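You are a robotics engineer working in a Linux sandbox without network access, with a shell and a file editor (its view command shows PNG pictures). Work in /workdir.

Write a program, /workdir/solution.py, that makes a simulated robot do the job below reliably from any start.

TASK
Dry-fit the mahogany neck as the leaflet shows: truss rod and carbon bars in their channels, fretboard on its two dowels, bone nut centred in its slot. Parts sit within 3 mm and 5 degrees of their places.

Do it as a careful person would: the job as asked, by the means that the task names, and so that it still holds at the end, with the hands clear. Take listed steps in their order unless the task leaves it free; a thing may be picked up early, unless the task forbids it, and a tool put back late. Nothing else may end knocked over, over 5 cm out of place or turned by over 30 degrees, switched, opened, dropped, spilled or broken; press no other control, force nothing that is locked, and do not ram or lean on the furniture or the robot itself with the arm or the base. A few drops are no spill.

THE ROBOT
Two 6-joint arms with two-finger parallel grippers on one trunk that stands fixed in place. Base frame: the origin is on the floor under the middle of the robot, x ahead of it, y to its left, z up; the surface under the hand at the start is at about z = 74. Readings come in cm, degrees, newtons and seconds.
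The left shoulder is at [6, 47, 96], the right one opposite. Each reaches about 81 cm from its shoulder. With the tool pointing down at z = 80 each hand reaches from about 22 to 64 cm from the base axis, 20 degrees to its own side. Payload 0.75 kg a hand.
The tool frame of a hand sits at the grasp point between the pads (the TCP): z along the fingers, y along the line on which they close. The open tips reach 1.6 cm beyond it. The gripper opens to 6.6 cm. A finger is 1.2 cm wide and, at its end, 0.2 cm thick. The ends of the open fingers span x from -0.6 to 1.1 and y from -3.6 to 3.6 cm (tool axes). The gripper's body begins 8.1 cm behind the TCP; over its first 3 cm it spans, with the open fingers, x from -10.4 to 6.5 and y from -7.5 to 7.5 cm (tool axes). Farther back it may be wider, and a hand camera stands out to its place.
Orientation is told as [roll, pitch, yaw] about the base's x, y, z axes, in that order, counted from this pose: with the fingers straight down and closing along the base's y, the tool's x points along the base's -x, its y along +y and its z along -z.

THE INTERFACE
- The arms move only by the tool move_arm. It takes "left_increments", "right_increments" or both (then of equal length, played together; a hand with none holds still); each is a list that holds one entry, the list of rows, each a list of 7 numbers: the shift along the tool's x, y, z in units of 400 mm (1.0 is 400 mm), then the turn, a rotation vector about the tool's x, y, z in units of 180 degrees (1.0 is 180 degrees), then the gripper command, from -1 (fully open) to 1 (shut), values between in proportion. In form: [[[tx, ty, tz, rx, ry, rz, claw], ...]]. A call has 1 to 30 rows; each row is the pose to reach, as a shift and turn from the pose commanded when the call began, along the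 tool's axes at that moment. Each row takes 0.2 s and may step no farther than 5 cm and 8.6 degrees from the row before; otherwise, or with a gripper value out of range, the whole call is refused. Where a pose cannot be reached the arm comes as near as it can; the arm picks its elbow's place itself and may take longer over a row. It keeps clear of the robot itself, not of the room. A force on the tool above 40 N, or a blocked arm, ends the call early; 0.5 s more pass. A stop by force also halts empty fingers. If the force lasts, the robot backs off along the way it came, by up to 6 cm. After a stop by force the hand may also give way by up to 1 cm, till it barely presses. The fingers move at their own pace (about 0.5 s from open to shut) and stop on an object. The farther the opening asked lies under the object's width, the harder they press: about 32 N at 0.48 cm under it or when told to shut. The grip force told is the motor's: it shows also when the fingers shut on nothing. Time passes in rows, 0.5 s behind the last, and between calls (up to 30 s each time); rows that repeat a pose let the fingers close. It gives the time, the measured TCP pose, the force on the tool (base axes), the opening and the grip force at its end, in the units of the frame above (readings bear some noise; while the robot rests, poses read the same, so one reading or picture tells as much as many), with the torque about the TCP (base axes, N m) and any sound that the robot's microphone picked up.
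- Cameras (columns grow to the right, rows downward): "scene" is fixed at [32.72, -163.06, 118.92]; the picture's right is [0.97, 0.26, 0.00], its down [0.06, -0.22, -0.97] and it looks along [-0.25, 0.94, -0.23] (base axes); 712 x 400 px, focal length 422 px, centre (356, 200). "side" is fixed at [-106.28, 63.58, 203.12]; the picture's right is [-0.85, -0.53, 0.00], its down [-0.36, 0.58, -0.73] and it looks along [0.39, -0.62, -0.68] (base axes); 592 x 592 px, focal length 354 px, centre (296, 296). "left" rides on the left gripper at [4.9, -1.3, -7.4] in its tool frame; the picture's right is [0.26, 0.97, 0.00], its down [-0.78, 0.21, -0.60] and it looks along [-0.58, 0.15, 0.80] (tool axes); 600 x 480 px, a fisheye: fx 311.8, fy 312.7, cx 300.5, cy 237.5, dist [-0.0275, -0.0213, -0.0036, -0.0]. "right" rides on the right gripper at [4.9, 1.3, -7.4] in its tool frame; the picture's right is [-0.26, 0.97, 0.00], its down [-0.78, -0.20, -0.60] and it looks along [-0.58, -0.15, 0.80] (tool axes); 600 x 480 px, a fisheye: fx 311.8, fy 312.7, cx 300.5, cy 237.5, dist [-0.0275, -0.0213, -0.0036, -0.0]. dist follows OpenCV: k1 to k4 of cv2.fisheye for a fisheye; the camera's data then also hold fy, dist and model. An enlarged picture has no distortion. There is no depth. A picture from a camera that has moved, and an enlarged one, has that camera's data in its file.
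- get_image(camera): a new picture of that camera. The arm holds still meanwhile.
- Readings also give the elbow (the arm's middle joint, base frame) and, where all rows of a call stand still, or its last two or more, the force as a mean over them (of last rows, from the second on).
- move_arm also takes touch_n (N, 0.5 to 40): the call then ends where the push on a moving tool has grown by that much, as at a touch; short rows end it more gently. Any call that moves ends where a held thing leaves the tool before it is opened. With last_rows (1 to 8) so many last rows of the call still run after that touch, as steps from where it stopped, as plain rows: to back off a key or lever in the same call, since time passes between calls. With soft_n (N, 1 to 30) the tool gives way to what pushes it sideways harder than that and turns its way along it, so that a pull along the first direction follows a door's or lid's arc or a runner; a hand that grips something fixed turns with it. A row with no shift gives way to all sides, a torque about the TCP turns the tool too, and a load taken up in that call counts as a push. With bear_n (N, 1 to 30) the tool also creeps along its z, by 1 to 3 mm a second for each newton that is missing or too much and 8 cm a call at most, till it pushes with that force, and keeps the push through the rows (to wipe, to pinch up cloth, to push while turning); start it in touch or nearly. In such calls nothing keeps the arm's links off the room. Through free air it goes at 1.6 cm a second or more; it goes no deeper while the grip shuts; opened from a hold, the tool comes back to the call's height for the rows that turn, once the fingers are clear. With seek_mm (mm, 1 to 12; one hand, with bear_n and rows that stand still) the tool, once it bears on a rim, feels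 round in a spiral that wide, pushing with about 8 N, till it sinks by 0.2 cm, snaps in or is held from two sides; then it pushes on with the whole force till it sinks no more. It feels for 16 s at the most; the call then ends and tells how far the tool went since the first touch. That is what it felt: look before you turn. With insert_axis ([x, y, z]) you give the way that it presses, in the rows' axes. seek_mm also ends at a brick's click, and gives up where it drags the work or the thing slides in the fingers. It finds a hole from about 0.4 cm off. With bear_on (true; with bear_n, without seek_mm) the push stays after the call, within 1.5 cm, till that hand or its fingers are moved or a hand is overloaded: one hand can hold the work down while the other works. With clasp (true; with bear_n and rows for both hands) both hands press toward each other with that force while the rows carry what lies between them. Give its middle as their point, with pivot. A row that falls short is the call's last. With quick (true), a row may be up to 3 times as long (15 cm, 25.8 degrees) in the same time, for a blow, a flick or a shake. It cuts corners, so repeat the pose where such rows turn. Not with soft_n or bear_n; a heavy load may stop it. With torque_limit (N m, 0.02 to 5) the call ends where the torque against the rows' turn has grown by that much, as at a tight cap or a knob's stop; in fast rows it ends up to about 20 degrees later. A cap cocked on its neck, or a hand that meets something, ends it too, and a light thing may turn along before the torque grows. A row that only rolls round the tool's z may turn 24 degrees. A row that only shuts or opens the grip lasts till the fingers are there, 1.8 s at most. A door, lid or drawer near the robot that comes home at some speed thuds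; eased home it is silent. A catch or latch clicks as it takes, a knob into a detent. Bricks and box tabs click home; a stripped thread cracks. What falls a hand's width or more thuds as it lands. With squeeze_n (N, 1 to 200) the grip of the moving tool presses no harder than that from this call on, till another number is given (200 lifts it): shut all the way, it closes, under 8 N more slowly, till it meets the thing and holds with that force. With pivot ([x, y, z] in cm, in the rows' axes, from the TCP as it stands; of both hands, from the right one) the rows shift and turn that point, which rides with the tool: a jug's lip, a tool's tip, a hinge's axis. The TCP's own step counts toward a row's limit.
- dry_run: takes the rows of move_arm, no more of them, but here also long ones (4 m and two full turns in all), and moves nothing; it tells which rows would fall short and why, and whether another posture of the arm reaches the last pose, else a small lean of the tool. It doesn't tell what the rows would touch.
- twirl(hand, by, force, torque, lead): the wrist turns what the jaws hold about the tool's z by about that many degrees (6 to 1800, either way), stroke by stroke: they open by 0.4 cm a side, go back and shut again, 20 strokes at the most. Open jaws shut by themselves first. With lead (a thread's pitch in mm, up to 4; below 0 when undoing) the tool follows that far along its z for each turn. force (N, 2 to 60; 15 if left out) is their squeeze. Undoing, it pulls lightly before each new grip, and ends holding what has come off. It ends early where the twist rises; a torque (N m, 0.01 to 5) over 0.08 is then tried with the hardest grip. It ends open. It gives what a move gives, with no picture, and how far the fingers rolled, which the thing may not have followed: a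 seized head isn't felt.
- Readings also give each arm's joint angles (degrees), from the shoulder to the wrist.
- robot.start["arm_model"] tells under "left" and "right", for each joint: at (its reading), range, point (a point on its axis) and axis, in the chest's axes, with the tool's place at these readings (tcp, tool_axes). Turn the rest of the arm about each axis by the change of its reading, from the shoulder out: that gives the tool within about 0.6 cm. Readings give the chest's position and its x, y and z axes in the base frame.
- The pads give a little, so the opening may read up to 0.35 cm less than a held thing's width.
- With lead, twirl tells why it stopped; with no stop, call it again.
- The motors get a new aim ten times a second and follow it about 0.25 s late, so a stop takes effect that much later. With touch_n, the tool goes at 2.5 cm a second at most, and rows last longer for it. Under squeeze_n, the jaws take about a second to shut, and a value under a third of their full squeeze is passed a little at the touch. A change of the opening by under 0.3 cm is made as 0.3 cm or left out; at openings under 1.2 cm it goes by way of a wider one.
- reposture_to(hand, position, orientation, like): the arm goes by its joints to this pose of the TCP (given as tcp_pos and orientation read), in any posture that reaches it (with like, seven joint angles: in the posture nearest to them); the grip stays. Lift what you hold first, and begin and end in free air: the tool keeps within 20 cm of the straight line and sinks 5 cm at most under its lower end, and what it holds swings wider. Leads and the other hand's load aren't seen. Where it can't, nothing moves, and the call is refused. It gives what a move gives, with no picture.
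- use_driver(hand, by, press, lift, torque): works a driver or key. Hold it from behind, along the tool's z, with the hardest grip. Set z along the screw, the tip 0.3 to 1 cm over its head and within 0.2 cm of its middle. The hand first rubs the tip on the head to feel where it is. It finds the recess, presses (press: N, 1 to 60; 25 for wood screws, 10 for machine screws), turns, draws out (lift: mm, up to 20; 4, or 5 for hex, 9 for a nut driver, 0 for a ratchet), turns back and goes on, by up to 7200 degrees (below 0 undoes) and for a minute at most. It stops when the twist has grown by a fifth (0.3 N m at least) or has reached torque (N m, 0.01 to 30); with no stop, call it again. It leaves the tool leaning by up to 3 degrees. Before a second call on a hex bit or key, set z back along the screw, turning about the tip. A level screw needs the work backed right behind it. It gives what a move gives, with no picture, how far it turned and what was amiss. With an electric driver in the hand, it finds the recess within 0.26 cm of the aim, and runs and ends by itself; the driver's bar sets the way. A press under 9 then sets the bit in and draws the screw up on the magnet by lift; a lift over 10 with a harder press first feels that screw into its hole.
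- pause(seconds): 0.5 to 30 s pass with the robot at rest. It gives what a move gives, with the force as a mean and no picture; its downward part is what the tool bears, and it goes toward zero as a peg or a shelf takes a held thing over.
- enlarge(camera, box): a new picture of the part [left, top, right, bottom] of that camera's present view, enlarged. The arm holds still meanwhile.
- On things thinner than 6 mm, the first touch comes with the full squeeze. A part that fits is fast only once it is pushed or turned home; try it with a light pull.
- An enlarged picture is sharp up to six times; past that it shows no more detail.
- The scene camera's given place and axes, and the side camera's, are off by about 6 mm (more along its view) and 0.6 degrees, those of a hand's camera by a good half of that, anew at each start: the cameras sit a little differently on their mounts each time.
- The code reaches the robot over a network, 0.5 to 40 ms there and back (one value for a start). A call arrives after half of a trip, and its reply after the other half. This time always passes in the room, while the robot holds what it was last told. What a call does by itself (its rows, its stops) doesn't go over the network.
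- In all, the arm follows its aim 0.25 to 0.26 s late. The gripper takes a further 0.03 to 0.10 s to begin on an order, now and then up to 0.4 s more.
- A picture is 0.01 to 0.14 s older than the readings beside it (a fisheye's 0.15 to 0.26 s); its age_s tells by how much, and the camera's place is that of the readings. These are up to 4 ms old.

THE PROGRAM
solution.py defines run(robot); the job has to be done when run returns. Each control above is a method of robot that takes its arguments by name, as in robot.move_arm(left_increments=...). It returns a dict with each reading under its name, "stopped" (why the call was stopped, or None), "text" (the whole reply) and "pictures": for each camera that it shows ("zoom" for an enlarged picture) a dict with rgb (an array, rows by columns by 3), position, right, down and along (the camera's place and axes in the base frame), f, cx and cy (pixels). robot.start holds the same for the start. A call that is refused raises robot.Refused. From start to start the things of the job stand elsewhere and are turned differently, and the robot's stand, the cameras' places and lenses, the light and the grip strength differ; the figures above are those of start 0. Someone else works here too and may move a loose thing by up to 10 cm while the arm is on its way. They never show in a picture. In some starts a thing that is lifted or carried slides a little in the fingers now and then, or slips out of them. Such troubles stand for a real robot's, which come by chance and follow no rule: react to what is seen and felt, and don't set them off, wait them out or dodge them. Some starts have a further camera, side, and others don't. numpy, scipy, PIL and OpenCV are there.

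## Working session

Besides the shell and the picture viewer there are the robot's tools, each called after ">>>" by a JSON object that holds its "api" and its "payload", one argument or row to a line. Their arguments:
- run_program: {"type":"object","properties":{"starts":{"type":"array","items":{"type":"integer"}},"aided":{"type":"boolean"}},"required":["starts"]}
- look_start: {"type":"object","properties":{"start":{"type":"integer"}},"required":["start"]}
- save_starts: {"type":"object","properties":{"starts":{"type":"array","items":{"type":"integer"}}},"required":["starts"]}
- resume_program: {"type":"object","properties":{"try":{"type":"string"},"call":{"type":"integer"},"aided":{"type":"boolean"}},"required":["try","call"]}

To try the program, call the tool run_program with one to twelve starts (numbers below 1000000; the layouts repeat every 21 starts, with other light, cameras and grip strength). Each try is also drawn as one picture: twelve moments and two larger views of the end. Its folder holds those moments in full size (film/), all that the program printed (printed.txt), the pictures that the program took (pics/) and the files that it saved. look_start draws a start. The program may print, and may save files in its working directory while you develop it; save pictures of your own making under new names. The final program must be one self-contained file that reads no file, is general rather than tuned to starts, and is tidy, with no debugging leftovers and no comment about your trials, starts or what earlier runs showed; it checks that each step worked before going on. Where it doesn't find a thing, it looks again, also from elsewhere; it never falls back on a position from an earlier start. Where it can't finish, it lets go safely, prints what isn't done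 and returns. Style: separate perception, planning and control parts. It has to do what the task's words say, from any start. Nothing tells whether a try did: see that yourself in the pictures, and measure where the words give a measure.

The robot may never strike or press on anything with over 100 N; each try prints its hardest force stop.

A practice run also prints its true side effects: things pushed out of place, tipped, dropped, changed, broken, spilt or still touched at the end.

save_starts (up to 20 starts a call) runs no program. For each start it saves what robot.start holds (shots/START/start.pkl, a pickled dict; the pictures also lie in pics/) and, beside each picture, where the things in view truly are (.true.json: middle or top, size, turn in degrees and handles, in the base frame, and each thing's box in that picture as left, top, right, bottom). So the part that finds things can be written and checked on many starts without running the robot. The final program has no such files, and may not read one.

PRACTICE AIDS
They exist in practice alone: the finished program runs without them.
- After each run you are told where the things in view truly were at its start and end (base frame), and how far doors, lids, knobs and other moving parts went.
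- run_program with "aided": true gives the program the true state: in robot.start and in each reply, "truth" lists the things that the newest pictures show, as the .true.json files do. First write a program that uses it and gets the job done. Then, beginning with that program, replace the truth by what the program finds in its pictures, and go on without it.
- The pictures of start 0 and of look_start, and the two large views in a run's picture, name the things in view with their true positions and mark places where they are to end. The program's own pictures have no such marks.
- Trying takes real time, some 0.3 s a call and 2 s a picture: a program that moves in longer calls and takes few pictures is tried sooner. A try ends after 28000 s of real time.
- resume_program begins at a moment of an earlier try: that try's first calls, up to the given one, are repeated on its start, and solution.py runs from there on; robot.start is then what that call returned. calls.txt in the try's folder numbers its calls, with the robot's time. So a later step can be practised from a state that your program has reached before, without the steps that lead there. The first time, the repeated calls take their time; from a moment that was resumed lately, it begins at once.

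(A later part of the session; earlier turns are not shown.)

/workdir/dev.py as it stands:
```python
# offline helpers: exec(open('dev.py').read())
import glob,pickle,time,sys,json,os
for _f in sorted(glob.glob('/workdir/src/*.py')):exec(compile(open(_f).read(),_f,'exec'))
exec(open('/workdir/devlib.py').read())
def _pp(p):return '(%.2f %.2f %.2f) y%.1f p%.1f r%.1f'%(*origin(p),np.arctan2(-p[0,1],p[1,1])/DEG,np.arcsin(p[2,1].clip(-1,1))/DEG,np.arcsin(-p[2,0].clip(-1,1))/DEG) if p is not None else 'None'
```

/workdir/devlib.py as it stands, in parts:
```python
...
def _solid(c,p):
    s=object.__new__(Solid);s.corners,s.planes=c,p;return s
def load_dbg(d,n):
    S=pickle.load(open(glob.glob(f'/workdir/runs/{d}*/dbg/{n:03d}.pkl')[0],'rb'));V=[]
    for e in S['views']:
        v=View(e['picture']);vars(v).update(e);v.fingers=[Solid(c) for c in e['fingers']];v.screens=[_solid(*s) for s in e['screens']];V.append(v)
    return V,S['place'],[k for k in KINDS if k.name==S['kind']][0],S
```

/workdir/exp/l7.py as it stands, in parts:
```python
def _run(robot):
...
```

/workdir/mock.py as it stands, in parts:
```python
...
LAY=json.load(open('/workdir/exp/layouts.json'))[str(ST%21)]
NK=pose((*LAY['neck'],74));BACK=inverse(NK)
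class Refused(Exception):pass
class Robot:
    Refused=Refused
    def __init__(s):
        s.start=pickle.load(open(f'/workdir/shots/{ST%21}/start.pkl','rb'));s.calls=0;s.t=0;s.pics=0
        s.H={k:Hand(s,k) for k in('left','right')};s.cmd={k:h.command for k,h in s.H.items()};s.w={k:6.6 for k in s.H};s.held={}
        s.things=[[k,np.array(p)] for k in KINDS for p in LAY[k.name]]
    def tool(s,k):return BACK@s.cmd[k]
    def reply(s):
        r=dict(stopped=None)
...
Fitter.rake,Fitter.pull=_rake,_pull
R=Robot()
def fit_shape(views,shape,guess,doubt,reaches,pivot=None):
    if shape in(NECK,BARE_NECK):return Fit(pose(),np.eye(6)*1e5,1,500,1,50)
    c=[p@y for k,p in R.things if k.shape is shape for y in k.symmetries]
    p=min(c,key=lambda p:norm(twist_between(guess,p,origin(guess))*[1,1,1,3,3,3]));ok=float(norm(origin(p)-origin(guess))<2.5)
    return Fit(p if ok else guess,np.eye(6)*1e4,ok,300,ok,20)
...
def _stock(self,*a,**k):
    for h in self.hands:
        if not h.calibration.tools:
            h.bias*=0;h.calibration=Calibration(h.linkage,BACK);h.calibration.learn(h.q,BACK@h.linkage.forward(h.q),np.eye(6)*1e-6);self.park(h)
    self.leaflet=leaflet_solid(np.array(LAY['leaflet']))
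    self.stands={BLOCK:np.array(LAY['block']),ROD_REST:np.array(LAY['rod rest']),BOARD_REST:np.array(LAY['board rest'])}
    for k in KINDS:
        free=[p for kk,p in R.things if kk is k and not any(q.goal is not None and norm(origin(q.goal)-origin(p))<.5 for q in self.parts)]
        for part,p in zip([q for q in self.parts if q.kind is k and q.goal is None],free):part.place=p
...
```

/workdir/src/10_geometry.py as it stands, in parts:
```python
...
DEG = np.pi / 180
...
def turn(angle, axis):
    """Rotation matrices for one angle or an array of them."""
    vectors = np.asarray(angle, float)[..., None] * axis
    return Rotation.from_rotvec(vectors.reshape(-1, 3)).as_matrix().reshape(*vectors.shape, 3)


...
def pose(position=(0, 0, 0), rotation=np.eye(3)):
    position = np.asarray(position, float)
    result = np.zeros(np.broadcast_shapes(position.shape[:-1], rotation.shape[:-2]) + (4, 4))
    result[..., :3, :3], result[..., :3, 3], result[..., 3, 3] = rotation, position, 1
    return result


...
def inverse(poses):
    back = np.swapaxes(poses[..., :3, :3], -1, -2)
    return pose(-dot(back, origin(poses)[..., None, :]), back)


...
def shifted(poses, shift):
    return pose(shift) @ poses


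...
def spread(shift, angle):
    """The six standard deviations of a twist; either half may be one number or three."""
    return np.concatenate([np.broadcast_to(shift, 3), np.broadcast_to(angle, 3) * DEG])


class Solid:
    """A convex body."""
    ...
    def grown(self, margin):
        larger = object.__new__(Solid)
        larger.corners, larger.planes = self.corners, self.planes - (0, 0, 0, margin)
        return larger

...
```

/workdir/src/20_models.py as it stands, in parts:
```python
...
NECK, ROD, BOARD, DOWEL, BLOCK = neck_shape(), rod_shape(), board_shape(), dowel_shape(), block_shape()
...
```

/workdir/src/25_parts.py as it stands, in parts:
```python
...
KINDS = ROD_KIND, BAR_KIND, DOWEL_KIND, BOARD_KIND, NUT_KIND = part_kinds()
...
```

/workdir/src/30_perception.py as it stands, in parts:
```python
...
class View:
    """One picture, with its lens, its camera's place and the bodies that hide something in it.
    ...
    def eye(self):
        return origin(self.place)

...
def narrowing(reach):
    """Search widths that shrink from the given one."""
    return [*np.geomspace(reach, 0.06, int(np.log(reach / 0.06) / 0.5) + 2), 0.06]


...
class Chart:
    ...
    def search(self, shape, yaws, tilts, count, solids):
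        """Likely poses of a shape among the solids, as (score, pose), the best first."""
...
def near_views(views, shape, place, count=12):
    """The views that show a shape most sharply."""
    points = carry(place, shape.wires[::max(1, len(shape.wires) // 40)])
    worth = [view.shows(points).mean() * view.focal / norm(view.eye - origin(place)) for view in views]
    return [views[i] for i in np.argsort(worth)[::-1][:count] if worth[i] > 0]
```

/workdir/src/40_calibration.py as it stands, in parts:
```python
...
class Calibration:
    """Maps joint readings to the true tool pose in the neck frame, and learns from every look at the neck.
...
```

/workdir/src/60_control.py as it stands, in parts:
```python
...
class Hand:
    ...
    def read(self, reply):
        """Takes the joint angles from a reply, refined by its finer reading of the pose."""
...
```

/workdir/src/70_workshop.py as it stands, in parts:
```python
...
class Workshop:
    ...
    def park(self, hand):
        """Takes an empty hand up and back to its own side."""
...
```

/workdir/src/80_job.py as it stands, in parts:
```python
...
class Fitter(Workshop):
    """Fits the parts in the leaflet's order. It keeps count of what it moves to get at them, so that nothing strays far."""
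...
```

```bash
cd /workdir && cat src/40_calibration*.py; cat src/30_perception*.py
```

```text
# ======================================================================================================
# Calibration: the arms' kinematics, and how the true pose of a hand follows from its readings
# ======================================================================================================
JOINTS = [0, 1, 3, 4, 5, 6]


class Linkage:
    """The ideal kinematics of an arm with a spherical wrist, in the base frame."""

    def __init__(self, model, chest):
        points, axes = np.array(model["point"])[JOINTS] + chest, np.array(model["axis"])[JOINTS]
        tool = frame(np.array(model["tcp"]) + chest, *model["tool_axes"])
        self.shoulder, self.crank = points[1], 0.0
        self.upper, self.fore, self.hand = norm(np.diff([*points[[1, 2, 4]], origin(tool)], axis=0))
        q = self.inverse(tool)
        self.signs = np.sign(dot(self.chain(q)[2], axes))
        self.crank = q[1] - self.signs[1] * model["at"][1] * DEG

    def chain(self, q):
        """The tool's pose, and a point on and the direction of each joint's axis."""
        swing = turn(q[..., 0], Z)
        forearm = swing @ turn(q[..., 1] + q[..., 2], Y)
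        rolled = forearm @ turn(q[..., 3], Z)
        tool = rolled @ turn(q[..., 4], Y) @ turn(q[..., 5], Z)
        elbow = self.shoulder + self.upper * (swing @ turn(q[..., 1] + self.crank, Y))[..., 2]
        wrist = elbow + self.fore * forearm[..., 2]
        points = np.broadcast_arrays(self.shoulder, self.shoulder, elbow, wrist, wrist, wrist)
        axes = swing[..., 2], swing[..., 1], swing[..., 1], forearm[..., 2], rolled[..., 1], tool[..., 2]
        return pose(wrist + self.hand * tool[..., 2], tool), np.stack(points, axis=-2), np.stack(axes, axis=-2)

    def forward(self, q):
        return self.chain(q)[0]

    def jacobian(self, q):
        tool, points, axes = self.chain(q)
        return np.hstack([np.cross(axes, origin(tool) - points), axes]).T

    def inverse(self, tool):
        """Joint angles with the elbow up and the wrist bent down; a pose too far away gets a straight elbow."""
        way = origin(tool) - self.hand * tool[..., :3, 2] - self.shoulder
        swing = np.arctan2(way[..., 1], way[..., 0])
        cosine = (dot(way, way) - self.upper ** 2 - self.fore ** 2) / (2 * self.upper * self.fore)
        bend = np.arccos(np.clip(cosine, -1, 1))
        lean = np.arctan2(norm(way[..., :2]), way[..., 2])
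        lean = lean - np.arctan2(self.fore * np.sin(bend), self.upper + self.fore * cosine.clip(-1, 1))
        rest = turn(-lean - bend, Y) @ turn(-swing, Z) @ tool[..., :3, :3]
        wrist = (np.arctan2(rest[..., 1, 2], rest[..., 0, 2]), np.arccos(rest[..., 2, 2].clip(-1, 1)),
                 np.arctan2(rest[..., 2, 1], -rest[..., 2, 0]))
        return np.stack([swing, lean - self.crank, bend + self.crank, *wrist], axis=-1)


class Calibration:
    """Maps joint readings to the true tool pose in the neck frame, and learns from every look at the neck.

    The model has a base pose, joint offsets, sag under gravity and a tool offset. What it leaves over is
    interpolated between looks from similar postures. Old looks count less, since the neck may get nudged.
    """
    PRIOR = np.r_[spread((8, 8, 0.7), (0.4, 0.4, 8)), spread(2.5 * DEG, 2.5), np.array([0.4, 0.4, 2, 2]) * DEG / 40,
                  spread(0.08, 0.15)]
    LOCAL = np.diag(spread(0.05, 0.1) ** 2)
    NOISE = np.diag(spread(0.012, 0.03) ** 2)
    AGEING = np.diag(spread(0.012, 0.02) ** 2)

    def __init__(self, linkage, base):
        self.linkage, self.base = linkage, base
        self.values, self.covariance = np.zeros(len(self.PRIOR)), np.diag(self.PRIOR ** 2)
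        self.postures, self.tools, self.errors, self.weights = np.zeros((0, 6)), [], [], np.zeros((0, 6))

    def mounting(self, values=None):
        values = self.values if values is None else values
        return twisted(self.base, values[:6], point(self.base, self.linkage.shoulder))

    def slack(self, q, values):
        tool, points, axes = self.linkage.chain(q)
        arms = np.cross(axes, point(tool, (0, 0, -10))[..., None, :] - points)[..., 2]
        return values[6:12] - arms * np.r_[0, values[12:16], 0]

    def modelled(self, q, values):
        tool = self.linkage.forward(q + self.slack(q, values))
        return self.mounting(values) @ tool @ twisted(np.eye(4), values[16:], np.zeros(3))

    def kinship(self, q):
        apart = (q[..., None, :] - self.postures) / (np.array([20, 20, 25, 35, 35, 60]) * DEG)
        return np.exp(-0.5 * dot(apart, apart))

    def tool(self, q):
        tool = self.modelled(q, self.values)
        return twisted(tool, self.kinship(q) @ self.weights @ self.LOCAL, origin(tool))

    def joints(self, tool, rounds=4):
        """The readings at which the tool truly has these poses."""
        back = inverse(self.mounting())
        wanted = self.linkage.inverse(back @ tool)
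        q = wanted - self.values[6:12]
        for _ in range(rounds):
            q = q + (wanted - self.linkage.inverse(back @ self.tool(q)) + np.pi) % (2 * np.pi) - np.pi
        return q

    def slopes(self, q):
        tool = self.modelled(q, self.values)
        return np.stack([twist_between(tool, self.modelled(q, self.values + step), origin(tool)) / step.sum()
                         for step in np.diag(self.PRIOR * 1e-3)], axis=-1)

    def doubt(self, q):
        """The covariance of the tool's pose, for twists about the TCP."""
        slopes = self.slopes(q)
        return slopes @ self.covariance @ slopes.T + 2 * self.LOCAL

    def learn(self, q, tool, covariance):
        self.postures = np.vstack([self.postures, q])
        self.tools.append(tool)
        self.errors = [error + self.AGEING for error in self.errors] + [covariance + self.NOISE]
        if len(self.tools) > 50:
            spare = np.triu(self.kinship(self.postures), 1).sum(axis=1).argmax()
            self.postures = np.delete(self.postures, spare, axis=0)
            del self.tools[spare], self.errors[spare]
        trust = np.linalg.inv(np.kron(self.kinship(self.postures), self.LOCAL) + block_diag(*self.errors))
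        for last in (False, False, False, True):
            modelled = self.modelled(self.postures, self.values)
            misses = twist_between(modelled, np.array(self.tools), origin(modelled)).ravel()
            if last:
                self.weights = (trust @ misses).reshape(-1, 6)
                return
            slopes = self.slopes(self.postures).reshape(len(misses), -1)
            self.covariance = np.linalg.inv(slopes.T @ trust @ slopes + np.diag(self.PRIOR ** -2))
            self.values = self.values + self.covariance @ (slopes.T @ trust @ misses - self.values / self.PRIOR ** 2)
# ======================================================================================================
# Perception: fits the models' edges to pictures, and searches pictures for the neck and the parts
# ======================================================================================================
class View:
    """One picture, with its lens, its camera's place and the bodies that hide something in it.

    Its doubt is the covariance of that place, for twists about the frame's origin. The fingers are in the camera's frame.
    """

    def __init__(self, picture):
        self.picture = picture
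        self.height, self.width = picture["rgb"].shape[:2]
        self.focal = picture["f"]
        self.reported = frame(picture["position"], picture["right"], picture["down"], picture["along"])
        self.place = self.reported
        self.doubt = np.zeros((6, 6))
        self.q = None
        self.fingers = []
        self.screens = []

    @property
    def eye(self):
        return origin(self.place)

    def pixels(self, points):
        local = (points - self.eye) @ self.place[:3, :3]
        lens = self.picture
        if lens.get("model") == "fisheye":
            radius = np.maximum(norm(local[..., :2]), 1e-9)
            angle = np.arctan2(radius, local[..., 2])
            bent = angle * np.polyval([*lens["dist"][::-1], 1], np.minimum(angle, 1.2) ** 2)
            flat = local[..., :2] * (bent / radius)[..., None] * (lens["f"], lens["fy"])
        else:
            flat = local[..., :2] / np.maximum(local[..., 2:], 1e-3) * lens["f"]
        return flat + (lens["cx"] - 0.5, lens["cy"] - 0.5)

    def shows(self, points, margin=4, beyond=0.0):
        """Tells which points lie in the picture and behind no body, with no finger up to so far beyond them."""
        pixels, sight = self.pixels(points), unit(points - self.eye)
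        seen = np.all((pixels > margin) & (pixels < (self.width - margin, self.height - margin)), axis=-1)
        seen &= sight @ self.place[:3, 2] > 0.55
        for finger in self.fingers:
            seen[seen] = ~finger.at(self.place).hides(self.eye, (points + beyond * sight)[seen], 0.04)
        for solid in self.screens:
            seen[seen] = ~solid.hides(self.eye, points[seen], -0.05)
        return seen

    def colours(self, pixels, blur=0.6):
        image = cv2.GaussianBlur(self.picture["rgb"].astype(np.float32), (0, 0), blur)
        grid = pixels.reshape(len(pixels), -1, 2).astype(np.float32)
        colours = cv2.remap(image, grid, None, cv2.INTER_LINEAR, borderMode=cv2.BORDER_REPLICATE)
        return colours.reshape(*pixels.shape[:-1], 3)


def log_colour(colours):
    return np.log(colours + 15)


def placed(edges, place):
    moved = edges.copy()
    moved["point"] = carry(place, edges["point"])
    for name in ("tangent", "inward", "faces"):
        moved[name] = edges[name] @ place[:3, :3].T
    return moved


def visible_edges(view, shape, place):
    """The samples of a shape that a view should show."""
    eye = point(inverse(place), view.eye)
    edges = shape.edges[shape.edges["spacing"] * view.focal >= shape.gap * norm(shape.edges["point"] - eye)]
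    sight = unit(edges["point"] - eye)
    facing = dot(edges["faces"], sight[:, None]) < 0
    edges = edges[(facing[:, 0] != facing[:, 1]) & (abs(dot(sight, edges["tangent"])) < 0.97)]
    edges = edges[view.shows(carry(place, edges["point"]), beyond=4)]
    for solid in shape.solids:
        edges = edges[~solid.hides(eye, edges["point"], -0.04)]
    return edges


@dataclass
class Matches:
    """Model points, each with the plane through the camera and the picture edge found for it."""
    points: np.ndarray
    eyes: np.ndarray
    normals: np.ndarray
    pixel: np.ndarray
    found: np.ndarray
    crosswise: np.ndarray

    def misses(self, place):
        return dot(carry(place, self.points) - self.eyes, self.normals)

    def slopes(self, place, pivot):
        return np.hstack([self.normals, np.cross(carry(place, self.points) - pivot, self.normals)])


def match_edges(view, shape, place, reach):
    """Looks for the picture's edge within reach (cm) to either side of each visible sample."""
    local = visible_edges(view, shape, place)
    if len(local) == 0:
        return Matches(*np.zeros((3, 0, 3)), np.zeros(0), *np.zeros((2, 0), bool))
    edges = placed(local, place)
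    points, sight = edges["point"], edges["point"] - view.eye
    across = unit(np.cross(sight, edges["tangent"]))
    across *= np.where(dot(across, edges["inward"]) < 0, -1, 1)[:, None]
    pixels = view.pixels(points)
    pixel = norm(sight) / view.focal
    slope = (view.pixels(points + pixel[:, None] * across) - pixels)
    span = np.clip(reach / pixel, 2.5, 60)
    step = max(0.6, span.max() / 30)
    offsets = step * np.arange(-int(span.max() / step) - 5, int(span.max() / step) + 6)
    profile = view.colours(pixels[:, None] + offsets[:, None] * slope[:, None], max(0.6, step))
    change = gaussian_filter1d(log_colour(profile), 1.7, axis=1, order=1) * 5
    strength = np.where(edges["contrast"].any(axis=1)[:, None], dot(change, edges["contrast"][:, None]),
                        0.6 * norm(change))
    peaks = (strength >= np.roll(strength, 1, 1)) & (strength > np.roll(strength, -1, 1)) & (strength > 0.07)
    peaks &= abs(offsets) <= span[:, None]
    merit = peaks * np.sqrt(abs(strength)) * np.exp(-(offsets / span[:, None]) ** 2)
    rows, best = np.arange(len(points))[:, None], merit.argmax(axis=1).clip(5, len(offsets) - 6)[:, None]
    window = best + np.arange(-4, 5)
    rise = gaussian_filter1d(profile, 1.0, axis=1, order=1)
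    weight = np.maximum(dot(rise[rows, window], rise[rows, best]), 0) ** 2 + 1e-9
    offset = dot(weight, offsets[window]) / weight.sum(axis=1)
    normals = unit(np.cross(sight + (offset * pixel)[:, None] * across, edges["tangent"]))
    normals *= np.sign(dot(normals, across))[:, None]
    return Matches(local["point"], np.tile(view.eye, (len(points), 1)), normals, pixel, peaks.any(axis=1),
                   abs(local["tangent"] @ shape.axis) < 0.7)


@dataclass
class Fit:
    """A pose, what the pictures tell about it (for twists about the pivot), and how well they bear it out."""
    place: np.ndarray
    information: np.ndarray
    support: float = 0.0
    count: int = 0
    cross_support: float = 0.0
    cross_count: int = 0

    @property
    def quality(self):
        """The share of edges that fit, lowered where the few edges across the shape's length do not."""
        return min(self.support, (self.cross_support * self.cross_count + 4) / (self.cross_count + 4) + 0.25)

    @property
    def merit(self):
        """Ranks fits to the same pictures: edges that fit count for it, the others against it."""
        return (self.support - 0.3) * self.count + 4 * (self.cross_support - 0.15) * self.cross_count


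def fit_shape(views, shape, guess, doubt, reaches, pivot=None):
    """Moves a shape from its guessed pose onto the pictures' edges, searching ever nearer.

    The doubt is the guess's six standard deviations or its covariance. Each view may have its own small
    errors: a twist, and an outline too wide or too narrow.
    """
    if not views:
        return Fit(guess, np.zeros((6, 6)))
    pivot = origin(guess) if pivot is None else pivot
    least = np.diag(spread(shape.fuzz * (0.3 + abs(guess[0, 3]) / 10), 0.001) ** 2)
    prior = block_diag(np.diag(doubt ** -2.0) if doubt.ndim == 1 else np.linalg.inv(doubt),
                       *(block_diag(np.linalg.inv(repivoted(view.doubt, pivot) + least), shape.fuzz ** -2) for view in views))
    place, errors = guess, np.zeros((len(views), 7))
    for reach in reaches:
        groups = [match_edges(view, shape, twisted(place, error[:6], pivot), reach) for view, error in zip(views, errors)]
        matches = Matches(*(np.concatenate(column) for column in zip(*(vars(group).values() for group in groups))))
        if len(matches.points) == 0:
            return Fit(guess, np.zeros((6, 6)))
        by_error = block_diag(*(np.column_stack([group.slopes(place, pivot), -np.ones(len(group.points))]) for group in groups))
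        noise, cross = np.hypot(0.4 * matches.pixel, 0.012), matches.crosswise
        share = np.minimum(0.5, 40 / np.where(cross, cross.sum(), (~cross).sum()))
        for shrink in (0.6, 0.4, 0.25, 0.2):
            misses = matches.misses(place) + by_error @ errors.ravel()
            weights = matches.found * share / (np.maximum(noise, reach * shrink) ** 2 + misses ** 2)
            slopes = np.hstack([matches.slopes(place, pivot), by_error])
            information = slopes.T @ (weights[:, None] * slopes) + prior
            pull = slopes.T @ (weights * misses) + prior @ np.r_[twist_between(guess, place, pivot), errors.ravel()]
            step = -np.linalg.solve(information, pull)
            place, errors = twisted(place, step[:6], pivot), errors + step[6:].reshape(-1, 7)
    close = matches.found & (abs(matches.misses(place) + by_error @ errors.ravel()) < 3 * noise)
    return Fit(place, np.linalg.inv(np.linalg.inv(information)[:6, :6]) - prior[:6, :6], close.mean(), len(close),
               close[cross].sum() / max(cross.sum(), 1), cross.sum())


def narrowing(reach):
    """Search widths that shrink from the given one."""
    return [*np.geomspace(reach, 0.06, int(np.log(reach / 0.06) / 0.5) + 2), 0.06]


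def plane_grid(xs, ys, z, cell):
    x, y = np.meshgrid(np.arange(*xs, cell), np.arange(*ys, cell), indexing="ij")
    return np.stack([x, y, np.full_like(x, z)], axis=-1)


def search_neck(view, guess, shift, yaws, pitches, cell):
    """Correlates the neck's edges with a picture laid flat; returns the neck's pose as that view has it."""
    eye, camera = point(inverse(guess), view.eye), view.place
    view.place = inverse(guess) @ camera
    edges = NECK.edges[NECK.edges["spacing"] >= cell]
    facing = dot(edges["faces"], (edges["point"] - eye)[:, None]) < 0
    edges = edges[(facing[:, 0] != facing[:, 1]) & ~NECK.solids[1].hides(eye, edges["point"], -0.04)]
    flat = eye + (edges["point"] - eye) * ((NECK_TOP - eye[2]) / (edges["point"][:, 2:] - eye[2]))
    low, high = flat.min(axis=0)[:2] - cell, flat.max(axis=0)[:2] + cell
    template = np.zeros((*np.ceil((high - low) / cell).astype(int), 2), np.float32)
    np.add.at(template, tuple(np.round((flat[:, :2] - low) / cell).astype(int).T),
              unit(edges["inward"][:, :2]) * (1, 3) * np.sign(edges["contrast"][:, :1]))
    grid = plane_grid((low[0] - shift, high[0] + shift), (low[1] - shift, high[1] + shift), NECK_TOP, cell)
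    clear = finger_free(view).astype(np.float32)
    start, best = view.place, (-np.inf, None)
    for yaw, pitch in itertools.product(yaws, pitches):
        view.place = twisted(start, (0, 0, 0, pitch * DEG, 0, yaw * DEG), eye)
        pixels = view.pixels(grid).astype(np.float32)
        light = cv2.GaussianBlur(log_colour(view.colours(pixels)) @ np.float32(LIGHT), (0, 0), 1.2)
        slope = np.stack(np.gradient(light), axis=-1)
        slope *= (cv2.remap(clear, pixels, None, cv2.INTER_NEAREST) / (norm(slope) + 0.03))[..., None]
        _, score, _, corner = cv2.minMaxLoc(cv2.matchTemplate(slope, template, cv2.TM_CCORR))
        if score > best[0]:
            best = score, shifted(view.place, (shift - corner[1] * cell, shift - corner[0] * cell, 0))
    view.place = camera
    return camera @ inverse(best[1])


def finger_free(view):
    """A mask of the picture that is 0 on the hand's own fingers and at the dark rim of the lens."""
    dark = (cv2.GaussianBlur(view.picture["rgb"], (0, 0), 1.5).max(axis=2) < 80).astype(np.uint8)
    disc = cv2.getStructuringElement(cv2.MORPH_ELLIPSE, (19, 19))
    large = cv2.dilate(cv2.morphologyEx(dark, cv2.MORPH_OPEN, disc), disc) & dark
    return 1 - cv2.dilate(large, np.ones((9, 9), np.uint8))


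def ramp(values, low, high):
    return np.clip((values - low) / (high - low), 0, 1)


def on_bench(points, margin):
    return (points[..., 0] > BENCH_X[0] + margin) & (points[..., 1] < BENCH_Y[1] - margin)


def colour_classes(view):
    """How black, azure, white and brown each pixel is, judged against the bench's wood; None if that is not seen.

    Black is what is much darker than its near surroundings, which holds in shade and in glare alike.
    """
    bench = plane_grid((BENCH_X[0] + 1, 16), (BENCH_Y[0] + 1, BENCH_Y[1] - 1), 0, 0.7).reshape(-1, 3)
    bench = bench[view.shows(bench)]
    if len(bench) < 60:
        return None
    wood = np.median(log_colour(view.colours(view.pixels(bench)[None]))[0], axis=0)
    colour = log_colour(cv2.GaussianBlur(view.picture["rgb"].astype(np.float32), (0, 0), 0.7)) - np.float32(wood)
    light, cool = colour[..., 0], colour[..., 2] - colour[..., 0]
    dip = cv2.morphologyEx(light, cv2.MORPH_BLACKHAT, np.ones((int(0.03 * view.focal) * 2 + 1,) * 2))
    neutral = ramp(cool, 0.95, 0.75)
    return np.stack([ramp(dip, 0.3, 0.65) * ramp(cool, -0.1, 0.08) * neutral, ramp(cool, 0.7, 1.0),
                     ramp(cool, 0.1, 0.24) * ramp(light, -0.6, -0.4) * neutral, ramp(cool, -0.06, -0.18)], axis=-1)


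class Chart:
    """The space just above the bench in cells, each with the share of views that see a colour there."""
    CELL, LEVEL = 0.2, 0.4
    LOW, HIGH = np.array([-25, -40, 0.2]), np.array([27, 38, 5.1])

    def __init__(self, views, sticks=()):
        """The sticks, given by their two ends, are left out of every picture."""
        coarse = plane_grid(*np.transpose([self.LOW[:2] + 0.5, self.HIGH[:2]]), 0, 1.0)
        self.levels = np.arange(self.LOW[2], self.HIGH[2], self.LEVEL)
        size = (5 * coarse.shape[1], 5 * coarse.shape[0])
        sums = np.zeros((len(self.levels), *size[::-1], 4), np.float32)
        self.cover = np.zeros(sums.shape[:-1], np.float32)
        for view in views:
            classes, clear = colour_classes(view), finger_free(view).astype(np.float32)
            for spot in (spot for ends in sticks for spot in np.linspace(*ends, 90)):
                if unit(spot - view.eye) @ view.place[:3, 2] > 0.5:
                    radius = 0.62 * view.focal / ((spot - view.eye) @ view.place[:3, 2]) + 1.5
                    cv2.circle(clear, view.pixels(spot).round().astype(int).tolist(), int(radius), 0, -1)
            for level, z in enumerate(self.levels if classes is not None else ()):
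                points = coarse + z * Z
                weight = ramp(norm(points - view.eye) ** 2 / view.focal / (view.eye[2] - z), 0.26, 0.12)
                weight *= on_bench(view.eye + (points - view.eye) * view.eye[2] / (view.eye[2] - z), 0.4)
                weight[weight > 0] *= view.shows(points[weight > 0])
                pixels = cv2.resize(view.pixels(points).astype(np.float32), size)
                weight = cv2.resize(weight.astype(np.float32), size) * cv2.remap(clear, pixels, None, cv2.INTER_NEAREST)
                sums[level] += cv2.remap(classes.astype(np.float32), pixels, None, cv2.INTER_LINEAR) * weight[..., None]
                self.cover[level] += weight
        self.shares = sums / (self.cover[..., None] + 0.6)

    def scores(self, stance, places):
        """How well the colours bear out a shape in one of its stances, at each of many poses."""
        attitude, marks = stance
        cells = (carry(places, marks[:, :3] @ attitude) - self.LOW) / (self.CELL, self.CELL, self.LEVEL) - (0.5, 0.5, 0)
        index = [cells[..., 2].clip(0), cells[..., 0], cells[..., 1], np.broadcast_to(marks[:, 3], cells.shape[:-1])]
        return map_coordinates(self.shares, index, order=1) @ marks[:, 4]

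    def score(self, shape, place):
        """The best score at a pose, or just above it for a shape that is sunk into the neck."""
        return max(self.scores(stance, shifted(place, np.outer((0, 0.5), Z))).max() for stance in shape.stances)

    def peaks(self, flat, marks, yaws, count):
        """The best (x, y, yaw) for probes on a flattened chart."""
        best, best_yaw = np.full(flat.shape[:2], -1.0), np.zeros(flat.shape[:2])
        for yaw in yaws:
            cells = np.round((marks[:, :3] @ turn(yaw, Z).T)[:, :2] / self.CELL).astype(int)
            half, score = abs(cells).max(axis=0), 0
            for colour in np.unique(marks[:, 3]):
                kernel, chosen = np.zeros(2 * half + 1, np.float32), marks[:, 3] == colour
                np.add.at(kernel, tuple((cells[chosen] + half).T), marks[chosen, 4])
                score = score + cv2.filter2D(flat[..., int(colour)], -1, kernel, borderType=cv2.BORDER_CONSTANT)
            best_yaw[score > best] = yaw
            best = np.maximum(best, score)
        cells = np.argwhere(best == maximum_filter(best, 7))
        cells = cells[np.argsort(-best[tuple(cells.T)])[:count]]
        return [(*(self.LOW[:2] + (cell + 0.5) * self.CELL), best_yaw[tuple(cell)]) for cell in cells]

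    def search(self, shape, yaws, tilts, count, solids):
        """Likely poses of a shape among the solids, as (score, pose), the best first."""
        found = []
        for attitude, marks in shape.stances:
            heights = marks[marks[:, 4] > 0, 2] - (shape.corners @ attitude.T)[:, 2].min()
            layers = uniform_filter1d(self.shares, 1 + round(np.ptp(heights) / self.LEVEL), axis=0)
            flats = layers.max(axis=0), layers[abs(self.levels - heights.mean() - 0.1).argmin()]
            for x, y, yaw in (peak for flat in flats for peak in self.peaks(flat, marks, yaws * DEG, count)):
                turned = turn(yaw, Z) @ turn(np.array(tilts) * DEG, X) @ attitude
                lowest = carry(pose(rotation=turned), shape.corners)[..., 2].min(axis=-1)
                lifts = np.arange(0, NECK_TOP + 0.7, 0.1)[:, None] - lowest
                places = pose((x, y, 0) + lifts[..., None] * Z, turned).reshape(-1, 4, 4)
                scores = self.scores((attitude, marks), places)
                possible = (i for i in np.argsort(-scores)[:30] if can_lie(shape, places[i], solids))
                found += [(scores[i], places[i]) for i in itertools.islice(possible, 1)]
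        found.sort(key=lambda entry: -entry[0])
        corners = [carry(place, shape.corners) for _, place in found]
        return [entry for i, entry in enumerate(found) if all(norm(corners[i] - better).max() > 0.35 for better in corners[:i])]

    def erase(self, solid):
        """Forgets the colours under and around a solid."""
        cells = plane_grid(*np.transpose([self.LOW[:2] + self.CELL / 2, self.HIGH[:2]]), self.LOW[2], self.CELL)
        self.shares[:, solid.distance(cells) < 1] = 0

    def leaflet(self):
        """The leaflet as an obstacle, from the large white patch behind the neck; None if there is none."""
        white = (self.shares[0, ..., WHITE] > 0.45).astype(np.uint8)
        white[:int((8 - self.LOW[0]) / self.CELL)] = 0
        count, labels, boxes, _ = cv2.connectedComponentsWithStats(cv2.morphologyEx(white, cv2.MORPH_OPEN, np.ones((7, 7))))
        if count < 2 or boxes[1:, cv2.CC_STAT_WIDTH].max() * self.CELL < 15:
            return None
        patch = labels == 1 + boxes[1:, cv2.CC_STAT_WIDTH].argmax()
        columns = np.flatnonzero(patch.any(axis=0))
        xs, ys = (self.LOW[:2] + np.column_stack([patch.argmax(axis=0)[columns], columns]) * self.CELL).T
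        slope, offset = siegelslopes(xs, ys)
        return leaflet_solid(np.array([(offset + slope * y, y, 0) for y in ys[[0, -1]]]))


def can_lie(shape, place, solids):
    """Tells whether a shape sticks in no solid. A small one has to touch one, while a long one may lie on unknown props."""
    gap = clearance(carry(place, shape.wires), [BENCH, *solids])
    return gap > -0.35 and (gap < 0.3 or shape.size.max() > 10) and clearance(origin(place), solids) > 0


def black_share(views, points):
    """The share of the points that are not seen to be coloured: on average over the sharp views, and in all of them at once."""
    seen, coloured = [], []
    for view in views:
        colour = log_colour(view.colours(view.pixels(points)[None]))[0]
        seen.append(view.shows(points, beyond=4) & (norm(points - view.eye) < 0.06 * view.focal))
        coloured.append(seen[-1] & (abs(colour[:, 2] - colour[:, 0]) > 0.33))
    return 1 - np.sum(coloured) / np.sum(seen) if np.any(seen) else 0.0, 1 - np.any(coloured, axis=0).mean()


def lies_flush(views, goal, within):
    """Tells whether a carbon bar fills its channel with neither end higher than so much.

    Its edges are no guide there, since they cannot be told from the many other edges along the neck.
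    """
    top = BAR.size[2] / 2
    for ys in (np.arange(-17, -8.0, 0.5), np.arange(17, 8.0, -0.5)):
        face, above = (carry(goal, list(itertools.product(xs, ys, [z]))) for xs, z in (([0], top), ((-0.18, 0.18), top + within)))
        if black_share(views, face)[0] < 0.6 or black_share(views, above)[1] > 0.7:
            return False
    return True


def near_views(views, shape, place, count=12):
    """The views that show a shape most sharply."""
    points = carry(place, shape.wires[::max(1, len(shape.wires) // 40)])
    worth = [view.shows(points).mean() * view.focal / norm(view.eye - origin(place)) for view in views]
    return [views[i] for i in np.argsort(worth)[::-1][:count] if worth[i] > 0]
```

```bash
cd /workdir && python3 - <<'EOF'
s=open('mock.py').read()
s=s.replace("    def tool(s,k):return BACK@s.cmd[k]\n","""    def tool(s,k):return CAL[k].tool(s.H[k].linkage.inverse(s.cmd[k])) if CAL else BACK@s.cmd[k]
""")
s=s.replace("class Refused(Exception):pass\n","""class Refused(Exception):pass
CAL={};_c=[a[4:] for a in sys.argv if a.startswith('cal=')]
def _cal(h):
    run=_c[0];f=sorted(glob.glob(f'/workdir/runs/{run}/dbg/state_*.pkl'),key=lambda f:int(f.split('_')[-1][:-4]))[-1]
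    d=pickle.load(open(f,'rb'))['hands'][h.side=='left']['cal'];c=Calibration(h.linkage,BACK);vars(c).update(d)
    st=int(run.split('start')[1]);o=json.load(open('/workdir/exp/layouts.json'))[str(st%21)]['neck']
    c.base=shifted(c.base,(o[0]-LAY['neck'][0],o[1]-LAY['neck'][1],0));c.learn=lambda *a:None
    return c
""")
s=s.replace("R=Robot()\n","R=Robot()\nif _c:CAL.update({k:_cal(h) for k,h in R.H.items()});print({k:(c.values[6:12]/DEG).round(1) for k,c in CAL.items()})\n")
s=s.replace("np.eye(6)*1e-6);self.park(h)","np.eye(6)*1e-6);h.calibration=CAL.get(h.side,h.calibration);self.park(h)")
s=s.replace("_run(R)\n","""if 'board' in sys.argv:
    for k in KINDS[:3]:
        for t,g in zip([t for t in R.things if t[0] is k],k.goals):t[1]=g
    _i0=Fitter.__init__
    def _i(s,r):
        _i0(s,r)
        for k in KINDS[:3]:
            for p,g in zip([p for p in s.parts if p.kind is k],k.goals):p.goal=p.place=g
    Fitter.__init__=_i
_run(R)
""")
open('mock.py','w').write(s)
EOF
export OPENBLAS_NUM_THREADS=1; nproc; for r in 042_start112 042_start133; do timeout 300 python3 mock.py 7 quiet board cal=$r 2>&1 | cut -c1-230 | uniq | tail -8; done
```

```text
2
{'left': array([-0. , -0.2, -0. ,  4.8, -1.2, -0.6]), 'right': array([-0.4,  0.2, -0.7,  1.7, -2. , -4. ])}
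PULL 3.1 right
Setback: no hand can reach there.
Not fitted: fretboard, nut.
MOCK 7 calls 27 pics 3 t 40 seated [1, 1, 1, 1, 1, 0, 0]
{'left': array([-0. ,  0.1,  0. ,  4.8, -1.2, -0.5]), 'right': array([-0.4,  0.3, -0.4,  1.7, -2. , -3.7])}
PULL 3.1 right
Setback: no hand can reach there.
Not fitted: fretboard, nut.
MOCK 7 calls 27 pics 3 t 40 seated [1, 1, 1, 1, 1, 0, 0]
```

```bash
cd /workdir && cat sub.py; ls runs/042_start110/dbg | grep surv; cat > exp/roll.py <<'EOF'
exec(open('/workdir/dev.py').read())
def load_sv(run,n):
    S=pickle.load(open(f'/workdir/runs/{run}/dbg/survey{n}.pkl','rb'));V=[]
    for e in S['views']:
        v=View(e['picture']);vars(v).update(e);v.fingers=[Solid(c) for c in e['fingers']];v.screens=[_solid(*s) for s in e['screens']];V.append(v)
    return V,S
if __name__=='__main__':
  g=pose((3.85,-7.17,3.45),turn(-14.7*DEG,Z)@turn(-1.6*DEG,X))
  sets=[load_sv('042_start110',n)[0] for n in(2,3)]
  for V in sets:
    for v in V:v.screens=[s.grown(-.13) for s in NECK.solids]
  sets=[near_views(V,BOARD,g) for V in sets]+[load_dbg('042_start110',311)[0]]
  for V in sets:
    for name,d,rolls in(('tight',spread(.3,1),(0,6,12,20)),('loose',spread(.3,(2,8,1)),(0,-12,12,24))):
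        for r in rolls:
            t=time.time();f=fit_shape(V,BOARD,g@pose(rotation=turn(r*DEG,Y)),d,narrowing(.4));print(name,r,'q%.2f m%.0f'%(f.quality,f.merit),_pp(f.place),'%.1fs'%(time.time()-t))
    print()
EOF
OPENBLAS_NUM_THREADS=1 python3 exp/roll.py
```

```text
import glob
def F(k):return glob.glob(f'/workdir/src/{k}*')[0] if k[0].isdigit() else '/workdir/'+k
def sub(k,a,b,n=1):
    f=F(k);s=open(f).read();assert a in s,(f,a);open(f,'w').write(s.replace(a,b,n))
def cut(k,a,b,new):
    "replace from marker a up to (not including) marker b; b=None -> end"
    f=F(k);s=open(f).read();i=s.index(a);j=len(s) if b is None else s.index(b,i+1);open(f,'w').write(s[:i]+new+s[j:])
def add(k,new):open(F(k),'a').write(new)
survey1.pkl
survey2.pkl
survey3.pkl
survey4.pkl
survey5.pkl
survey6.pkl
tight 0 q0.59 m3529 (3.81 -7.19 3.12) y-14.6 p-2.9 r1.7 0.4s
tight 6 q0.88 m6382 (3.81 -7.20 3.11) y-14.5 p-3.4 r10.5 0.4s
tight 12 q0.90 m6622 (3.81 -7.19 3.12) y-14.5 p-3.4 r12.6 0.4s
tight 20 q0.78 m5300 (3.86 -7.19 3.22) y-14.5 p-3.4 r18.0 0.4s
loose 0 q0.90 m6620 (3.81 -7.19 3.12) y-14.5 p-3.4 r12.7 0.4s
loose -12 q0.90 m6632 (3.81 -7.19 3.12) y-14.5 p-3.4 r12.5 0.4s
loose 12 q0.90 m6620 (3.81 -7.19 3.12) y-14.5 p-3.4 r12.8 0.4s
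loose 24 q0.90 m6622 (3.81 -7.19 3.12) y-14.5 p-3.4 r12.9 0.4s

tight 0 q0.66 m3993 (3.80 -7.22 3.14) y-14.6 p-3.1 r2.4 0.3s
tight 6 q0.88 m6009 (3.80 -7.21 3.12) y-14.5 p-3.5 r9.4 0.4s
tight 12 q0.92 m6500 (3.81 -7.20 3.15) y-14.4 p-3.5 r12.5 0.3s
tight 20 q0.80 m4900 (3.85 -7.22 3.24) y-14.5 p-3.3 r18.4 0.3s
loose 0 q0.92 m6503 (3.81 -7.20 3.15) y-14.4 p-3.5 r12.6 0.3s
loose -12 q0.92 m6520 (3.81 -7.20 3.15) y-14.4 p-3.6 r12.4 0.4s
loose 12 q0.92 m6503 (3.81 -7.20 3.15) y-14.4 p-3.5 r12.8 0.3s
loose 24 q0.92 m6479 (3.81 -7.20 3.15) y-14.4 p-3.5 r13.0 0.4s

tight 0 q0.42 m1577 (3.78 -7.22 3.23) y-14.7 p-2.5 r1.2 0.4s
tight 6 q0.93 m6229 (3.79 -7.22 3.12) y-14.4 p-3.4 r11.9 0.4s
tight 12 q0.94 m6226 (3.79 -7.22 3.12) y-14.4 p-3.5 r12.3 0.4s
tight 20 q0.59 m2177 (3.86 -7.22 3.29) y-14.5 p-3.2 r19.6 0.4s
loose 0 q0.94 m6231 (3.79 -7.22 3.12) y-14.4 p-3.5 r12.3 0.4s
loose -12 q0.43 m1646 (3.78 -7.22 3.22) y-14.6 p-2.8 r2.3 0.4s
loose 12 q0.94 m6228 (3.79 -7.22 3.12) y-14.4 p-3.5 r12.3 0.4s
loose 24 q0.93 m6207 (3.79 -7.22 3.12) y-14.4 p-3.5 r12.4 0.4s
```

```bash
cd /workdir && cat > att.py <<'EOF'
import glob,re,sys
for f in sorted(glob.glob('runs/0[3-9][0-9]_start*/out.txt')):
    run=f.split('/')[1]
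    if int(run[:3])<int(sys.argv[1]):continue
    out=[];
    for l in open(f):
        m=re.search(r'\] plan (truss rod|carbon bar|dowel|fretboard|nut)',l)
        if m:out.append([m.group(1)[0].upper(),0,0]);rel=0
        elif l.startswith('Setb'):out.append(['!',0,0])
        elif out and '] hover' in l:out[-1][1]+=1
        elif out and re.search(r'\] measure',l):out[-1][2]+=1
    if out:print(run,'L%d'%(int(run.split('start')[1])%21),' '.join(k+(f'{a}/{b}' if k!='!' else '') for k,a,b in out))
EOF
python3 att.py 39
```

```text
039_start105 L0 T1/6 C1/5 C1/5 D1/4 D1/4 F1/6 N1/7
039_start106 L1 T0/1 ! T3/11 ! T0/1 ! T0/0 ! T0/0 ! T0/0 !
039_start109 L4 T0/1 ! T0/1 ! T1/6 C1/5 C1/5 D1/4 D1/5 F0/0 ! F0/2 F2/10 N1/6
039_start111 L6 T2/10 C4/14 C1/5 D1/5 D1/5 N0/3 F0/2 F1/5 N1/5
039_start113 L8 T1/6 C1/6 C1/5 D1/4 D1/5 F1/6 N1/6
039_start114 L9 T1/6 C1/5 C1/5 D1/4 D1/6 F0/2 ! F1/5 N1/6
039_start116 L11 T1/6 C1/5 C1/5 D1/5 D0/2 D1/4 F1/6 N6/15
039_start118 L13 T4/12 C1/5 C1/6 D1/5 D1/5 F2/8 N1/6
039_start119 L14 T1/6 N0/1 ! C1/6 C5/16 D1/4 D1/5 F3/13 N0/2 N0/2 N1/7
039_start120 L15 T3/10 N0/2 C1/5 C1/5 D1/4 D1/6 F3/13 N1/6
039_start122 L17 T1/6 C3/9 C1/5 D1/4 D1/6 F0/2 F0/1 ! F2/12 N1/6
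039_start124 L19 T1/6 C1/5 C1/5 D2/6 D1/6 F1/6 N1/7
042_start107 L2 T1/6 C1/5 C1/5 D1/8 ! D1/6 F0/2 F2/8 N4/13
042_start108 L3 T1/6 C1/5 C1/5 D1/4 D1/4 F1/6 N4/18
042_start110 L5 T1/6 C1/5 C1/5 D1/4 D1/8 F0/1 ! ! ! ! F3/10 ! !
042_start112 L7 T1/6 C1/5 C1/5 D1/4 D1/5 ! ! ! ! ! !
042_start115 L10 T1/6 C1/5 C1/5 D1/4 D1/4 F3/9 N1/6
042_start117 L12 T1/6 N0/2 C1/5 C1/5 D1/4 D1/4 F1/6 N1/7
042_start121 L16 T1/6 C1/5 C1/5 D2/5 D1/5 F0/2 F1/6 N0/2 N3/10
042_start123 L18 T1/6 C1/5 C1/5 D1/5 D2/5 F2/8 N0/2 ! N1/7
042_start125 L20 T1/6 C1/5 C1/5 D1/4 D1/5 F2/9 N2/10
042_start127 L1 T0/2 ! T0/1 ! T0/0 ! T0/1 ! T0/0 ! T0/0 !
042_start130 L4 T1/6 C1/5 C1/5 D1/5 D1/7 F0/2 F1/5 N1/6
042_start133 L7 T2/8 C3/9 C6/17 D1/4 D0/1 ! D0/2 D1/6 ! ! ! ! !
```

```bash
cd /workdir && grep -vE '^\s+land[^s]*$|  look|  cand|found (nut|dowel|carbon|fret)|inspect' runs/038_start90/out.txt | sed -n '5,22p' | cut -c1-230; echo; grep -B1 -A1 -E '^Setb' runs/039_start109/out.txt | cut -c1-200 | tail -4;  grep -h -B4 -E '^Setb' runs/042_start107/out.txt | cut -c1-260
```

```text
[ 13 c62 71s]   first left n1 sup 0.97/309 x 0.80/15 d [50.6   5.4  75.46 -1.35 -1.76 -0.45] [] eye [ 34.   6. 103.]
[ 14 c67 79s]   first left n1 sup 0.98/945 x 1.00/127 d [-0.31 -0.19 -0.05  0.14 -0.37  0.11] [] eye [-5. 18. 30.]
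[ 26 c109 296s] found truss rod (-11.51 -7.85 1.88) y-0.6 p0.0 r-0.1
[ 46 c138 512s] plan truss rod right cost 0.9 tip [0 0.47 0.15] z [0 0.34 -0.94] y [1 0 0] q [47 46 77 16 44 126] [37 62 44 15 63 121] to (0.00 -10.38 2.65) y-0.0
[ 50 c154 531s] measure truss rod sup 1.00/784 x 1.00/5 (-11.55 -7.80 1.92) y-0.6 p-0.1 r0.1 d [-0.04 0.05 0.04][-0.1 0.2 0] w 3.41 T[-11.5 -7.9 1.8] y-1 t0
[ 51 c167 543s] gripped 0.52 33N
[ 55 c181 561s] measure truss rod sup 0.94/300 x 0.61/18 (-0.07 -11.05 5.38) y-0.6 p-2.9 r0.3 d [0.01 -0.04 0.07][-0.1 -0.2 -0.4] w 0.52 T[-0.1 -11 5.3] y0 t3
[ 59 c198 585s] measure truss rod sup 0.97/277 x 0.83/12 (-0.03 -10.60 4.67) y-0.1 p-3.6 r0.8 d [0.04 0.08 -0.08][-1.3 0.9 -0.1] w 0.51 T[-0.1 -10.5 4.6] y0 t4
[ 63 c215 609s] measure truss rod sup 0.96/347 x 0.81/16 (-0.18 -10.82 4.30) y-0.2 p-0.7 r0.9 d [0 0 -0.01][1.1 1.9 0.1] w 0.51 T[-0.3 -10.7 4.3] y0 t3
[ 64 c225 626s] hover [0.04 -0.02 0.06] [0 -0.03 -0.22]
[ 68 c238 643s] measure truss rod sup 0.98/295 x 0.94/18 (-0.01 -10.81 3.75) y-0.1 p-0.6 r1.4 d [-0.01 0.02 0.01][1.6 0.4 0] w 0.52 T[-0.1 -10.8 3.7] y0 t3
[ 69 c238 643s] OFFSETS [0.01 -0.43 0.89] [-0.05 -0.43 1.29]
[ 73 c257 667s] measure truss rod sup 0.97/334 x 0.93/15 (-0.21 -10.69 4.22) y-0.1 p-1.4 r0.2 d [0.01 -0.03 -0.01][0.1 2.2 0.1] w 0.52 T[-0.3 -10.6 4.2] y0 t7
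[ 74 c259 670s] HALT right row 4 (right hand): the held thing left the tool; the commanded pose is now the meas [-1.0, 0.3, 0.3] [] tip [-0.78 -10.62 4.84]
Setback: the right arm stopped: stopped in row 4 (right hand): the held thing left the tool; the commanded pose is now the measured one.
[ 75 c269 680s]   first right n1 sup 0.97/347 x 0.89/18 d [-0.1  -0.05 -0.06  0.04 -0.29  0.  ] [] eye [ -3. -26.  29.]
[ 84 c316 725s]   first left n1 sup 0.98/318 x 1.00/22 d [-0.11 -0.03  0.01 -0.05 -0.2  -0.02] [] eye [-4. 18. 30.]
[ 96 c358 798s] found truss rod (0.00 -10.70 3.34) y-0.1 p-0.3 r-0.0

--
[274 c939 1849s] plan fretboard NONE
Setback: the fretboard is out of reach.
[275 c954 1867s]   look right n3 sup 0.98/1214 x 0.99/67 d [ 0.02  0.06  0.03 -0.16  0.13 -0.01] [0.18] eye [ -1. -27.  27.]
[174 c649 1615s]   look left n2 sup 0.95/690 x 0.98/86 d [-0.08 -0.05 -0.02 -0.11 -0.05  0.05] [0.18] eye [-3. 54. 24.]
[175 c651 1616s]   look right n2 sup 0.79/463 x 0.92/95 d [-0.03 -0.02 -0.02  0.07 -0.17  0.1 ] [0.15] eye [-7. 10. 12.]
[176 c651 1618s] measure dowel sup 0.89/89 x 0.92/36 (1.21 13.10 3.14) y39.3 p-0.4 r-5.2 d [-0.04 -0.05 0.34][3.1 -4.3 -0.7] w 2.00 T[1.2 13.1 3.1] y165 t8
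[177 c651 1619s] OFFSETS [0.03 -0.01 0.35] [-0.11 -0.1 0.34]
Setback: the dowel is not seated.
```

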